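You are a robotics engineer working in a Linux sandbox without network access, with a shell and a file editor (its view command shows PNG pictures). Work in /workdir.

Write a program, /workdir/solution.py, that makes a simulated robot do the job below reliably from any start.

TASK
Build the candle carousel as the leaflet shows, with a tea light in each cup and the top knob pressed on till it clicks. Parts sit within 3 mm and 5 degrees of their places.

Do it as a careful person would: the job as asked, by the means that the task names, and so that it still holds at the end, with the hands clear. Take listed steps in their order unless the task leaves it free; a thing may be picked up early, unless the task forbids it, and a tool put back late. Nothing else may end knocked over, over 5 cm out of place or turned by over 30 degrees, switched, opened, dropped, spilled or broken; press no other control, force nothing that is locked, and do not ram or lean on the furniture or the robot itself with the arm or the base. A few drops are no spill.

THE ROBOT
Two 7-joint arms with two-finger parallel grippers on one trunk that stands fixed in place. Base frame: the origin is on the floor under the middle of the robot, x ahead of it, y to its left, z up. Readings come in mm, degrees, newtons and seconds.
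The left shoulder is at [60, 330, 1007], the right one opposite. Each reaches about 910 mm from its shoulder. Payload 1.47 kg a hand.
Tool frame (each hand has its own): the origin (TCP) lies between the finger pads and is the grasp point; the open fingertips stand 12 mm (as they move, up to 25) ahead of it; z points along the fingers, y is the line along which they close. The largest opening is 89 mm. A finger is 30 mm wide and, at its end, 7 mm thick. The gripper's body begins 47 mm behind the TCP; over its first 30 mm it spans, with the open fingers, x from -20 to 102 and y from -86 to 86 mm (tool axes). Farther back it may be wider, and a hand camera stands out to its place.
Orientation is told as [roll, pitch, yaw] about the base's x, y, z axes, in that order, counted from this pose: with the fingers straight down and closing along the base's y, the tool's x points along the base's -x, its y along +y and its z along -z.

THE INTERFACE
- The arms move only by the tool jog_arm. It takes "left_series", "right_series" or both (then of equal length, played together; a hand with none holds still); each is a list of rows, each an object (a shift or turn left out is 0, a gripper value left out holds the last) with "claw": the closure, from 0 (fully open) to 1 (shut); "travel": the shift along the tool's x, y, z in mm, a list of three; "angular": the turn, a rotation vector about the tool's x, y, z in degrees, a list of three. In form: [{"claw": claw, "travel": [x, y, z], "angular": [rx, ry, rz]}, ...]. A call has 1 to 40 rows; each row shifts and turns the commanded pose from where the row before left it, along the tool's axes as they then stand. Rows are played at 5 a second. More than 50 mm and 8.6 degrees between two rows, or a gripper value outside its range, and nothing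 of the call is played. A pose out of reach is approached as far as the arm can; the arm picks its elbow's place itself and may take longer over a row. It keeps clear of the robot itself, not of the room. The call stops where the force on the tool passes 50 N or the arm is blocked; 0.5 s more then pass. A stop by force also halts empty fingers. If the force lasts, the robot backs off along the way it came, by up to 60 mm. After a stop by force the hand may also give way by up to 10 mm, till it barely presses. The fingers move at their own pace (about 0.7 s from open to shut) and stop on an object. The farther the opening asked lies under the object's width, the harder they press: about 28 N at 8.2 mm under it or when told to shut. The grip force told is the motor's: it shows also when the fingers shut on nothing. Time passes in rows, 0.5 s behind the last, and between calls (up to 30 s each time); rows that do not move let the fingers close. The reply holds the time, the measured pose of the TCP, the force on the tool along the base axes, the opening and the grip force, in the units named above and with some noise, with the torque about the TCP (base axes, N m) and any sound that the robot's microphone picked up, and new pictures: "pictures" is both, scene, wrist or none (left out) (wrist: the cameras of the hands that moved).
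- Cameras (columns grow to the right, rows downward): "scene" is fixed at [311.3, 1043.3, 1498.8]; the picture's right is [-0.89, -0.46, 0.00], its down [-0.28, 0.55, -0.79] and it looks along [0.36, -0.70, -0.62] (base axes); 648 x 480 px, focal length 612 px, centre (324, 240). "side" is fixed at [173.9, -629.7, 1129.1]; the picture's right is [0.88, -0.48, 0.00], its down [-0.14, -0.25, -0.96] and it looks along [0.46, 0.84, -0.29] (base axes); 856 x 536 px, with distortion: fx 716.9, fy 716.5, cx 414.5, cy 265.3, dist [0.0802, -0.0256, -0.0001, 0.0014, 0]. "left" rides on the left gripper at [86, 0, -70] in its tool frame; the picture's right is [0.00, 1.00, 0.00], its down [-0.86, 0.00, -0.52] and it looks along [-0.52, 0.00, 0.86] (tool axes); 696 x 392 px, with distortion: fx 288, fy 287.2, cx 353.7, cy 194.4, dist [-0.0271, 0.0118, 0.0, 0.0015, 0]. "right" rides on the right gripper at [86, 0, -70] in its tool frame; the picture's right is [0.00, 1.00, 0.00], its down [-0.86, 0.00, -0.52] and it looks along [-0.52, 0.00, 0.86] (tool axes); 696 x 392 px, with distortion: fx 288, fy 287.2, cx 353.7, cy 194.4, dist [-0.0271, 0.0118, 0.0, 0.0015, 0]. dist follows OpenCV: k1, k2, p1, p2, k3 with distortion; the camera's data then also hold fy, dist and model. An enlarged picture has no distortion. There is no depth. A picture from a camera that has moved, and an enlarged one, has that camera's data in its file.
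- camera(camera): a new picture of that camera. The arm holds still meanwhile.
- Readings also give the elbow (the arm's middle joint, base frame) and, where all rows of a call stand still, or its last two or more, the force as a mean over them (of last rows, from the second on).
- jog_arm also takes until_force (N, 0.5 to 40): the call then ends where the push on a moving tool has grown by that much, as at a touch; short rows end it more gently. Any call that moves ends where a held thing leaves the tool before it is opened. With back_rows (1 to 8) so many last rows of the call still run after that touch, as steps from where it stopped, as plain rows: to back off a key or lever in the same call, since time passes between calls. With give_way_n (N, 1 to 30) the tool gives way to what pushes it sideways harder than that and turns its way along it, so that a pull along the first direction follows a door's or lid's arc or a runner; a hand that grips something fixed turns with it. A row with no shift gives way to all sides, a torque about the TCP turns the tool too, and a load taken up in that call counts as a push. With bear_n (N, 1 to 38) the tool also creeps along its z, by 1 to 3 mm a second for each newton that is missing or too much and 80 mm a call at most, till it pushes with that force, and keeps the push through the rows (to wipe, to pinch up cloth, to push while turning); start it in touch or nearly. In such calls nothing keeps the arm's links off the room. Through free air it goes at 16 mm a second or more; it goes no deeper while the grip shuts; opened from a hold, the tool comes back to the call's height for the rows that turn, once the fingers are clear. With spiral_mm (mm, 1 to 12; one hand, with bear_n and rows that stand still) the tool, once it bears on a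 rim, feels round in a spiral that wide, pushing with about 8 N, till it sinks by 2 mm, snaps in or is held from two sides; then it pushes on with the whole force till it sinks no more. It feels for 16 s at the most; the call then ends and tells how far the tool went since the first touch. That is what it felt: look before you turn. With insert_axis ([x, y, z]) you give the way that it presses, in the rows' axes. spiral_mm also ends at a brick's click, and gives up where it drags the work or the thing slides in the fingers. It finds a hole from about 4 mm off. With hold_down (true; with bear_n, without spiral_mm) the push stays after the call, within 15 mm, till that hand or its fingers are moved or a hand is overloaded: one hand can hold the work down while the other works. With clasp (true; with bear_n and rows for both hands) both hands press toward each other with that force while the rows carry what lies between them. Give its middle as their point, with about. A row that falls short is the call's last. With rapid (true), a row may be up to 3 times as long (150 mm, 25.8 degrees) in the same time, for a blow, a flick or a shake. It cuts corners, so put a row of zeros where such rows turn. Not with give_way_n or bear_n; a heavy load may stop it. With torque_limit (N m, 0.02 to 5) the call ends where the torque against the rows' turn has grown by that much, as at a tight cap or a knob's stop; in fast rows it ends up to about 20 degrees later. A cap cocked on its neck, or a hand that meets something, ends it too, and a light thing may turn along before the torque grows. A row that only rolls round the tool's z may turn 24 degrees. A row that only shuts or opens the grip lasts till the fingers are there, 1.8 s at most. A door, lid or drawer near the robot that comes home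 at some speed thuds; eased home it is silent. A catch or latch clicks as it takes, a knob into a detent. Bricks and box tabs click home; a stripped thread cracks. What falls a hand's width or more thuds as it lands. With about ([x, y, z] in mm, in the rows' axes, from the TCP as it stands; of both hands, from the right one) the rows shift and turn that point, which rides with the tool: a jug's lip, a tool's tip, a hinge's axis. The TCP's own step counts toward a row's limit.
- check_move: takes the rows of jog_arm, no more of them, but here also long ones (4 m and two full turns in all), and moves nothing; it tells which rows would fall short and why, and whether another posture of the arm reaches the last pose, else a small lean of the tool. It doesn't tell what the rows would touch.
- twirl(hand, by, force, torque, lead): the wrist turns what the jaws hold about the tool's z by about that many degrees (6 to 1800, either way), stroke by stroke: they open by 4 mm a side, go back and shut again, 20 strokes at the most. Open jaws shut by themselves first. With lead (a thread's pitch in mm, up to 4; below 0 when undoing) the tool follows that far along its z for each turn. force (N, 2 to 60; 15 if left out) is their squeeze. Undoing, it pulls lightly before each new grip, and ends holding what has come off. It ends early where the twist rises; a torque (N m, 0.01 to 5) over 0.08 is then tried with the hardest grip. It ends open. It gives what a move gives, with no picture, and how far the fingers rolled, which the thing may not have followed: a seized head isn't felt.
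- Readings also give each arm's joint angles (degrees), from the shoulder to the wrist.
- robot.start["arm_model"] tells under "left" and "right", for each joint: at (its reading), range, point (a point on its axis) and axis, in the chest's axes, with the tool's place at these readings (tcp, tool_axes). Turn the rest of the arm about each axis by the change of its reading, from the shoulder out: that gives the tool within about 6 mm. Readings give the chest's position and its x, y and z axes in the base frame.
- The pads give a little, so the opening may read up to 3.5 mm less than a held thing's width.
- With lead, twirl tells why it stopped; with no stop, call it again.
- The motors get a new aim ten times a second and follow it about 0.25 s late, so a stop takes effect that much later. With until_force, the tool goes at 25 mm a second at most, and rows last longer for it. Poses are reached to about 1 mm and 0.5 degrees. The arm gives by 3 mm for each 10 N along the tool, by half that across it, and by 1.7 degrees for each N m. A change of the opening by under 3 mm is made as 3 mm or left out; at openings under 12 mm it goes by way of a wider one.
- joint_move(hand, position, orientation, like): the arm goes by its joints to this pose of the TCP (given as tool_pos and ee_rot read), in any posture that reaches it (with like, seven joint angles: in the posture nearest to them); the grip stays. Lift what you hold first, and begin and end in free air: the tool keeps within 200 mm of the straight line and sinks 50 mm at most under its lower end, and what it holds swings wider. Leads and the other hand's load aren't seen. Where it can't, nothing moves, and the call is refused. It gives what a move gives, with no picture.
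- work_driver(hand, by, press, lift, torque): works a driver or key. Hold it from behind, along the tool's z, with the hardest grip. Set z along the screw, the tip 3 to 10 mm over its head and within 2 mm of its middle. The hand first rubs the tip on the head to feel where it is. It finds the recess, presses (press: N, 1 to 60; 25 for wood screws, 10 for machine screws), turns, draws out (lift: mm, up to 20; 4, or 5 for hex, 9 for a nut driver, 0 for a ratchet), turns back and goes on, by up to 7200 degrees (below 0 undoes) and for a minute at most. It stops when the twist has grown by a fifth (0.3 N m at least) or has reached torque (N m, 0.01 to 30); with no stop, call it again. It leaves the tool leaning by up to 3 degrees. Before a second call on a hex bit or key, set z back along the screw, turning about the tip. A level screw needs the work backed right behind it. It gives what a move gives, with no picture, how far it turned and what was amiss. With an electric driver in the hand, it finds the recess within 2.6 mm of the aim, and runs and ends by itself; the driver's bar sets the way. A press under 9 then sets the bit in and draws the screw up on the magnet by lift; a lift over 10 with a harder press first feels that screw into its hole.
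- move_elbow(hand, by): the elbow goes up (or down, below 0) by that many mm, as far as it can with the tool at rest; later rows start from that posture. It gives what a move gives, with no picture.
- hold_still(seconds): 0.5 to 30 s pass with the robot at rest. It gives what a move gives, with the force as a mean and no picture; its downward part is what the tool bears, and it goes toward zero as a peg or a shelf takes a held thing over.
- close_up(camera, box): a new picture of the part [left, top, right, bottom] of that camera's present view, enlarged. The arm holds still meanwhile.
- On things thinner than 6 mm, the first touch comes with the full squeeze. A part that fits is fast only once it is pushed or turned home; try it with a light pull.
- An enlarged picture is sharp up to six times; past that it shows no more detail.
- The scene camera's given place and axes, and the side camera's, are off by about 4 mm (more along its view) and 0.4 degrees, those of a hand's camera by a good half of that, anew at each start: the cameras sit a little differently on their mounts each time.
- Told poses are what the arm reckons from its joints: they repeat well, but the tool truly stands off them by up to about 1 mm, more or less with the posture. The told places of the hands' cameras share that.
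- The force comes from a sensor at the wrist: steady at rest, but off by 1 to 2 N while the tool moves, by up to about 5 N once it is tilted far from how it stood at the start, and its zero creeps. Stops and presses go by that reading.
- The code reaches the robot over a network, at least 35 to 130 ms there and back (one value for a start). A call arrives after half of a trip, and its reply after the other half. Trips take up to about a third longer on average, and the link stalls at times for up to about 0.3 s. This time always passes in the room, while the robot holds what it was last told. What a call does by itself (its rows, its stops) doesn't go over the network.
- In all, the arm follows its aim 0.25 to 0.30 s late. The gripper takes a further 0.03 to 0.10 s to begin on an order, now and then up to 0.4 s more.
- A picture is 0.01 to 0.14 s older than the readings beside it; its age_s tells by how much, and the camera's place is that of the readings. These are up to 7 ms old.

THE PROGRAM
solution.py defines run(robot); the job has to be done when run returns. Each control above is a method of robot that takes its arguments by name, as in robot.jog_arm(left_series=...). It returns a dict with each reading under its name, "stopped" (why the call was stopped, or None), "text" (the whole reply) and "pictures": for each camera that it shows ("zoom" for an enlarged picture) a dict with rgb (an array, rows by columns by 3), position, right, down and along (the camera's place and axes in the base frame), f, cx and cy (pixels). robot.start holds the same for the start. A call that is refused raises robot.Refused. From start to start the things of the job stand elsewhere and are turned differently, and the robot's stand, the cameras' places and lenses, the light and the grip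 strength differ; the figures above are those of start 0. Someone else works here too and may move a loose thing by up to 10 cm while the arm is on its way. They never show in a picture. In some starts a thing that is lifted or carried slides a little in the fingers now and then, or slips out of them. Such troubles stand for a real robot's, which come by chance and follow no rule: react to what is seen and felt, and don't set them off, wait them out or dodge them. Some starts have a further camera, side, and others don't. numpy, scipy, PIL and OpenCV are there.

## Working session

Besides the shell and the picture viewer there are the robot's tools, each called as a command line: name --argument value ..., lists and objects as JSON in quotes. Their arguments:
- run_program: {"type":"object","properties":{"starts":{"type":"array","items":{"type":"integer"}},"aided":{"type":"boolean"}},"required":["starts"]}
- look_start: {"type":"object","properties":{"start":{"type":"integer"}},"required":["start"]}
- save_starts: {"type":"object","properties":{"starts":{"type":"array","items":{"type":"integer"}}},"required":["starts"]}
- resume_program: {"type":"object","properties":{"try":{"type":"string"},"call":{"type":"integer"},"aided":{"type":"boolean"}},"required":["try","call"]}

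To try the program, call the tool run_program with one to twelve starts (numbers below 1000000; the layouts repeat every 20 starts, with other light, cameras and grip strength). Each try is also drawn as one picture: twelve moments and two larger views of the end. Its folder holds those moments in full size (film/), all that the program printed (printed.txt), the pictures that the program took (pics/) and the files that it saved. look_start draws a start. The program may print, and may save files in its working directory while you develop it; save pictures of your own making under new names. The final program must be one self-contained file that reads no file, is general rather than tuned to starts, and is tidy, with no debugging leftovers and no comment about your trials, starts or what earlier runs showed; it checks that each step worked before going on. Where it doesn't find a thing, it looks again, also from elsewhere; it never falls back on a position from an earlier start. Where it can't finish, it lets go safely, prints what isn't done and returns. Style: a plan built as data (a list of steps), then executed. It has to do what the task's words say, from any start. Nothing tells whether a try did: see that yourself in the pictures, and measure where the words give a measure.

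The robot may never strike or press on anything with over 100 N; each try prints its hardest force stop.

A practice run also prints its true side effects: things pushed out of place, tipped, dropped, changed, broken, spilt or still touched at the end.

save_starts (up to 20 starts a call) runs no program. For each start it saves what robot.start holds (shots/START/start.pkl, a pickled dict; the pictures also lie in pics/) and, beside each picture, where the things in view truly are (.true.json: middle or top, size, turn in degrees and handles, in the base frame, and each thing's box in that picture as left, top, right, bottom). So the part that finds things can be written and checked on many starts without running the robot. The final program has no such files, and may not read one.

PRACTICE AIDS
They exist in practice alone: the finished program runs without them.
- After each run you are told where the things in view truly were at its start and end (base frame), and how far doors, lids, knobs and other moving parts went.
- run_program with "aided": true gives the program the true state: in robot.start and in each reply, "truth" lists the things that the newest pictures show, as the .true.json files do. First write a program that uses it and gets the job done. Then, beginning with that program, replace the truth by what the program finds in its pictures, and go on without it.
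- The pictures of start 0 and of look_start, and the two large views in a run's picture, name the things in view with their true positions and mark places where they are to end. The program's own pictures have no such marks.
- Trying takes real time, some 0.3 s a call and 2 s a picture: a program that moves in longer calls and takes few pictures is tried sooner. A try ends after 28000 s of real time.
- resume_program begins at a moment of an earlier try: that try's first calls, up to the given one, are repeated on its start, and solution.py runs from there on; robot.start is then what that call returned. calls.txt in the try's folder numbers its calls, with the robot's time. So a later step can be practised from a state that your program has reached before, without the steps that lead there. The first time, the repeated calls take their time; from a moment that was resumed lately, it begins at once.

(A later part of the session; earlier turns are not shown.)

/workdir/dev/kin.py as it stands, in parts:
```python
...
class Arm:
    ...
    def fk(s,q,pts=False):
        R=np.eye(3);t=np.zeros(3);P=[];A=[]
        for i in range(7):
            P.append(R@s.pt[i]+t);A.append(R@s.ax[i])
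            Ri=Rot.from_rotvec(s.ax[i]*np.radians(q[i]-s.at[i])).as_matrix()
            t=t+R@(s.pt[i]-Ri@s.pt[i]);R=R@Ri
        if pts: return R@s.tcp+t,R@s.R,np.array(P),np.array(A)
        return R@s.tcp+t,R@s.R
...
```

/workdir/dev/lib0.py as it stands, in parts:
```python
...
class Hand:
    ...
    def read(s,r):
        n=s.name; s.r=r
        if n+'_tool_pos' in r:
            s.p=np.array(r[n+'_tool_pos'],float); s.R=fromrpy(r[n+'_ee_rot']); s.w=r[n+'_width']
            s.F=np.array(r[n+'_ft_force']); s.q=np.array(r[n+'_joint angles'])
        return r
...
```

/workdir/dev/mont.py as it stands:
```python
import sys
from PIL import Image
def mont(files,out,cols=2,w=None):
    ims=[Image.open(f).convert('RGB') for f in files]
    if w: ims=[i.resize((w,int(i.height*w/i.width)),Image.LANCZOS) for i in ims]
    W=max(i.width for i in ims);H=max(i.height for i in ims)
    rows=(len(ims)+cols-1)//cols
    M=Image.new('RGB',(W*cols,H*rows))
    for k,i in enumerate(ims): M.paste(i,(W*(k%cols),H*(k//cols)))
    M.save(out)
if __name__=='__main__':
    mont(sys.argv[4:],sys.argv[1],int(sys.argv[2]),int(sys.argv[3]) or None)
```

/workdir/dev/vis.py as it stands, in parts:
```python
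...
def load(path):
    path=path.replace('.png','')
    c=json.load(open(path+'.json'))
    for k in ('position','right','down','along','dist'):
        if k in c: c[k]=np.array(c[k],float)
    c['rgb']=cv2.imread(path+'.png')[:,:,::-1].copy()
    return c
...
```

View /tmp/m1.png

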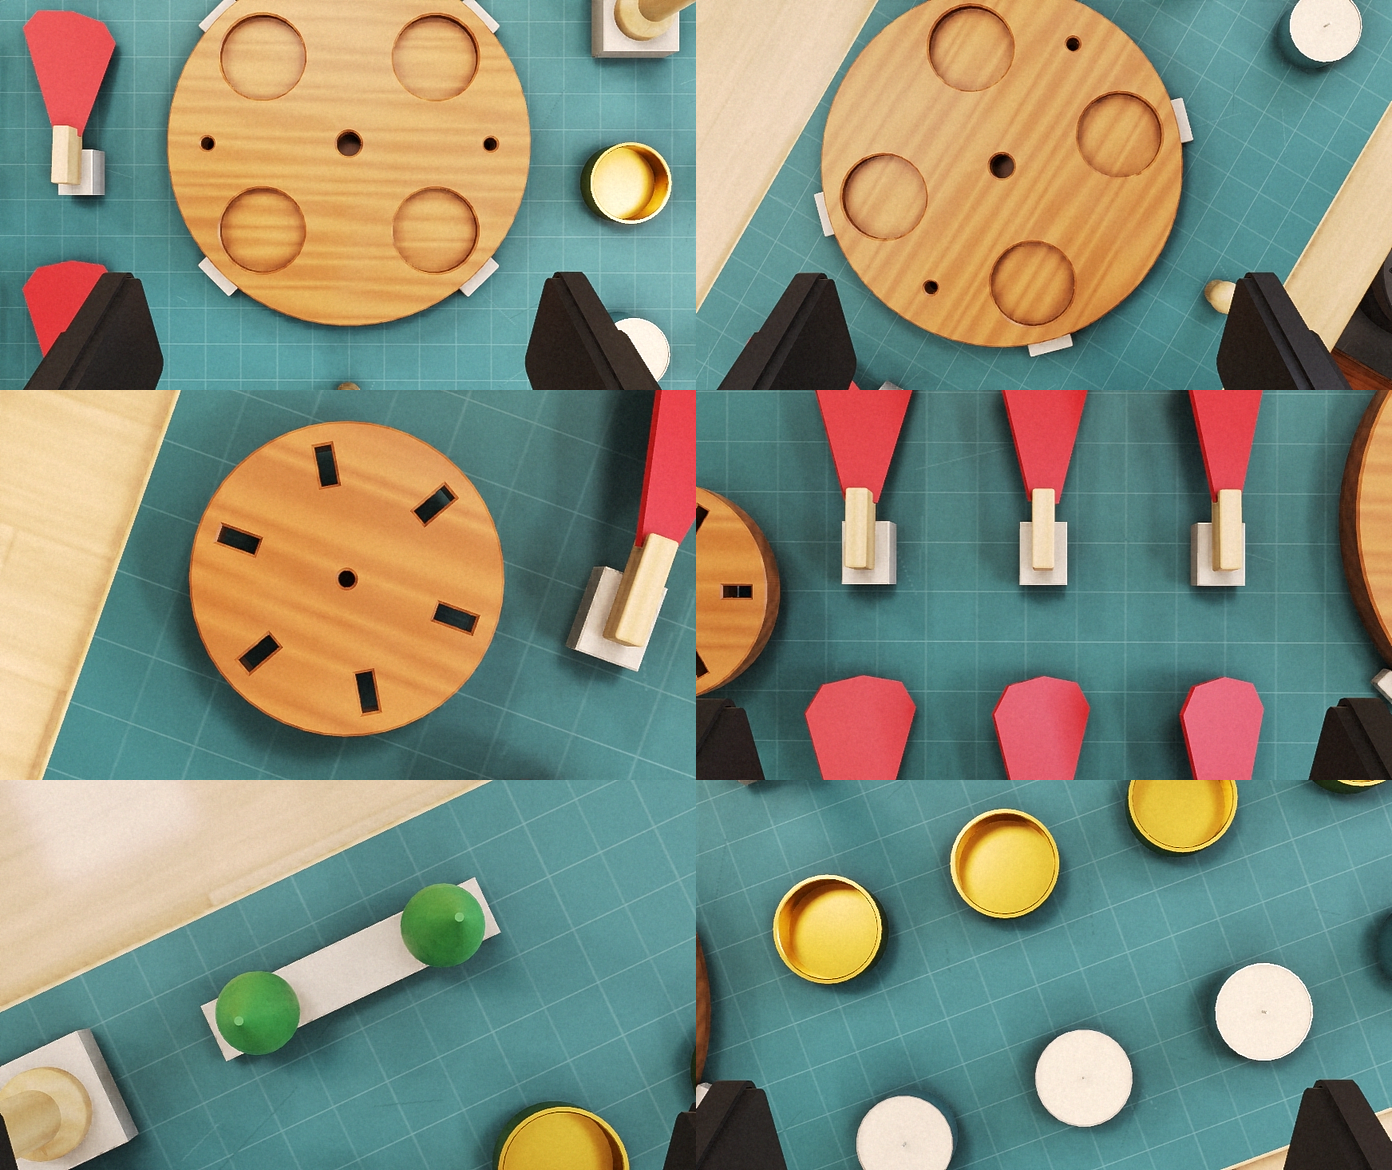

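View /tmp/m2.png

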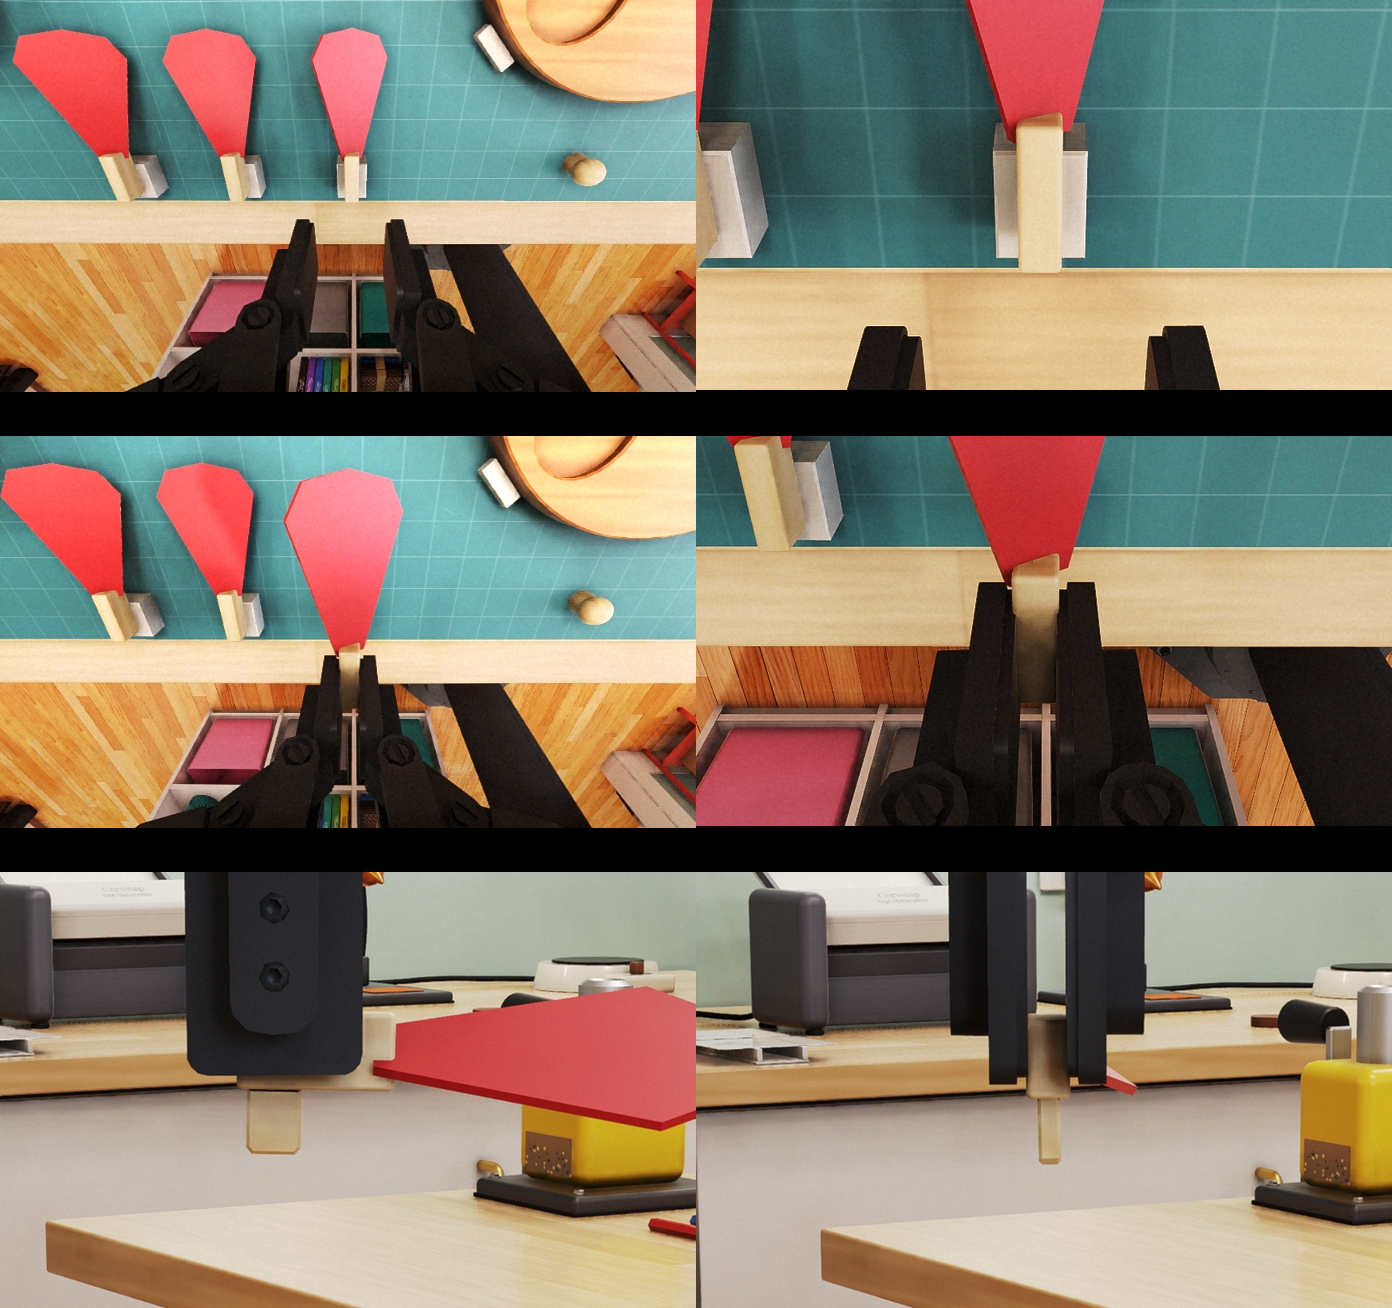

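```bash
cd /workdir && python3 - <<'E'
import pickle,numpy as np
exec(open('dev/kin.py').read().split("if __name__")[0])
np.set_printoptions(precision=1,suppress=True,linewidth=150)
S=[pickle.load(open(f'shots/{s}/start.pkl','rb')) for s in range(20)]
print({tuple(s['chest position']) for s in S})
for s in S[:20]: print(s['left_tool_pos'],s['left_ee_rot'],s['right_tool_pos'],s['right_ee_rot'],np.array(s['left_joint angles']),list(s['pictures']))
st=S[0]; L=Arm(st,'left'); print(L.rng.T)
p,R,P,A=L.fk(np.array([0,0,0,90,0,90,0.]),True); print(P,A,p)
print([k for k in st], {k:v for k,v in st['pictures']['left'].items() if k!='rgb'})
E
python3 dev/mont.py /tmp/m3.png 2 696 runs/010_start0/pics/{029_zoom,050_zoom,071_zoom,079_zoom}.png runs/007_start0/pics/{019_left,037_zoom}.png
```

```text
{(0.0, -0.0, 1006.9), (0.0, 0.1, 1006.9), (0.0, 0.1, 1007.0), (0.0, -0.1, 1007.1), (0.0, 0.1, 1007.1), (0.1, -0.0, 1007.2), (0.2, -0.3, 1007.1), (-0.1, -0.1, 1007.0), (-0.1, 0.2, 1006.9), (0.0, 0.2, 1007.3), (-0.1, -0.1, 1006.9), (0.1, -0.2, 1007.2), (0.1, 0.0, 1007.0), (0.1, 0.2, 1007.0), (0.2, 0.2, 1007.0), (0.0, -0.1, 1007.0), (0.1, 0.0, 1006.9), (-0.2, 0.1, 1007.1)}
[260.9, 676.6, 1074.4] [0.0, 0.0, 0.0] [462.2, -24.6, 1030.3] [0.0, 0.0, 0.0] [-37.  -16.3 -19.6 115.   -5.5  80.4 125.1] ['scene', 'right', 'left', 'side']
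[450.9, 356.0, 1028.4] [0.0, 0.0, -0.1] [459.7, -48.3, 970.9] [0.0, 0.0, 0.1] [-57.4 -25.3  44.8 123.4  18.1  75.7 159.9] ['scene', 'right', 'left', 'side']
[451.7, 454.8, 1018.1] [0.0, 0.1, 0.0] [384.2, -76.9, 1072.6] [0.0, 0.0, -0.1] [-68.7 -18.9  44.9 121.6  13.8  72.5 150.5] ['scene', 'right', 'left', 'side']
[405.0, 349.7, 1053.2] [0.0, -0.1, 0.0] [460.2, -47.1, 987.6] [0.0, 0.0, 0.1] [  69.1  -48.9  -48.5  125.2  -34.4   91.6 -148.7] ['scene', 'right', 'left', 'side']
[468.8, 436.9, 999.2] [0.0, 0.0, 0.0] [568.5, -20.4, 980.2] [0.1, 0.0, 0.0] [-29.6 -10.4  13.9 122.4   2.7  67.7 163.1] ['scene', 'right', 'left', 'side']
[388.7, 366.2, 1051.7] [0.0, 0.0, 0.0] [503.7, -15.9, 1026.0] [0.0, 0.0, 0.0] [  67.   -53.3  -47.   127.2  -36.    94.2 -148.7] ['scene', 'right', 'left', 'side']
[450.4, 388.0, 1076.1] [0.0, -0.1, 0.0] [462.9, -19.7, 1051.5] [0.0, -0.2, 0.0] [-53.4 -21.4  36.9 115.5  12.8  82.  159.7] ['scene', 'right', 'left', 'side']
[261.0, 676.5, 1074.8] [-0.1, 0.1, -0.1] [462.6, -8.2, 1026.0] [0.0, 0.0, 0.0] [-32.2 -16.7 -23.6 114.7  -6.7  80.8 126.1] ['scene', 'right', 'left', 'side']
[411.4, 327.6, 1057.6] [0.0, 0.0, 0.0] [462.4, -12.1, 1016.0] [0.0, 0.1, 0.0] [  45.1  -31.6  -34.3  125.4  -17.3   81.9 -162.5] ['scene', 'right', 'left', 'side']
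[425.7, 426.9, 1033.4] [0.1, -0.2, -0.1] [462.6, -11.9, 1052.9] [0.0, -0.1, 0.0] [-62.8 -26.7  39.5 125.2  17.1  76.4 149.4] ['scene', 'right', 'left', 'side']
[450.3, 455.8, 1000.3] [0.0, 0.0, 0.0] [461.3, -35.5, 1004.1] [0.0, 0.0, 0.1] [-84.4 -25.8  57.4 123.7  22.7  72.3 142.9] ['scene', 'right', 'left', 'side']
[463.1, 455.4, 1037.1] [-0.1, 0.0, 0.0] [556.1, -28.7, 1020.8] [0.0, 0.0, 0.0] [-77.9 -19.6  52.5 116.6  16.   76.1 149. ] ['scene', 'right', 'left', 'side']
[453.3, 449.7, 1057.2] [0.1, 0.0, 0.0] [462.4, -11.2, 1070.1] [0.0, 0.0, 0.1] [-40.2 -14.2  20.6 115.9   5.   77.4 158.7] ['scene', 'right', 'left', 'side']
[401.6, 408.4, 1075.4] [0.0, 0.1, 0.1] [500.3, -100.9, 1046.2] [0.0, 0.0, 0.1] [-68.5 -35.7  40.2 122.   22.1  87.1 144.8] ['scene', 'right', 'left', 'side']
[393.1, 362.5, 1061.9] [0.0, 0.0, 0.0] [454.4, -86.5, 995.5] [0.0, 0.0, 0.1] [-52.4 -36.   34.3 127.   19.5  84.4 154.5] ['scene', 'right', 'left', 'side']
[417.8, 306.9, 1058.5] [0.0, 0.0, 0.1] [520.2, -14.2, 1028.3] [0.0, 0.0, 0.1] [  65.1  -37.4  -45.1  123.3  -25.5   85.6 -151.3] ['scene', 'right', 'left', 'side']
[476.6, 443.8, 1044.3] [0.0, 0.0, 0.1] [462.5, -24.3, 1056.1] [0.0, 0.0, -0.1] [-46.  -10.6  28.1 114.1   5.1  75.3 160.5] ['scene', 'right', 'left', 'side']
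[512.9, 412.9, 1065.1] [0.0, -0.1, 0.0] [389.3, -43.0, 1060.8] [0.0, 0.0, 0.0] [-90.2 -14.7  71.4 104.7  14.2  80.4 158.2] ['scene', 'right', 'left', 'side']
[261.4, 676.6, 1075.7] [0.0, 0.0, -0.1] [458.2, -67.7, 987.0] [0.1, 0.0, 0.0] [-41.  -15.9 -16.1 114.8  -4.4  80.5 124.1] ['scene', 'right', 'left', 'side']
[260.3, 676.6, 1070.6] [-0.1, 0.0, 0.1] [524.3, -555.7, 984.6] [0.0, 0.0, 0.1] [-32.3 -16.8 -23.6 115.6  -6.7  80.  126.2] ['scene', 'right', 'left', 'side']
[[-175. -116. -175.   -3. -175.  -95. -175.]
 [ 175.  118.  175.  181.  175.  178.  175.]]
[[  60.   330.1 1007.1]
 [  60.   330.1 1007.1]
 [  60.   330.1 1300.1]
 [ 112.5  330.1 1300.1]
 [ 455.   330.1 1377.6]
 [ 455.   330.1 1377.6]
 [ 530.9  330.1 1280.6]] [[ 0.  0. -1.]
 [-0.  1.  0.]
 [-0. -0. -1.]
 [-0.  1. -0.]
 [-1. -0.  0.]
 [-0.  1. -0.]
 [ 0.  0.  1.]] [ 531.   330.1 1130.8]
['stopped', 'text', 'clock', 'left_tool_pos', 'left_ee_rot', 'left_ft_force', 'left_moment', 'left_width', 'left_gripper_force', 'left_joint angles', 'left_elbow', 'right_tool_pos', 'right_ee_rot', 'right_ft_force', 'right_moment', 'right_width', 'right_gripper_force', 'right_joint angles', 'right_elbow', 'chest position', 'chest axes', 'pictures', 'arm_model'] {'position': array([ 174.7,  676.7, 1145.1]), 'right': array([ 0.,  1., -0.]), 'down': array([ 0.9, -0. ,  0.5]), 'along': array([ 0.5, -0. , -0.9]), 'f': 288.0, 'cx': 353.7, 'cy': 194.4, 'fy': 287.2, 'dist': array([-0.,  0.,  0.,  0.,  0.]), 'model': 'radial', 'age_s': 0.021}
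```

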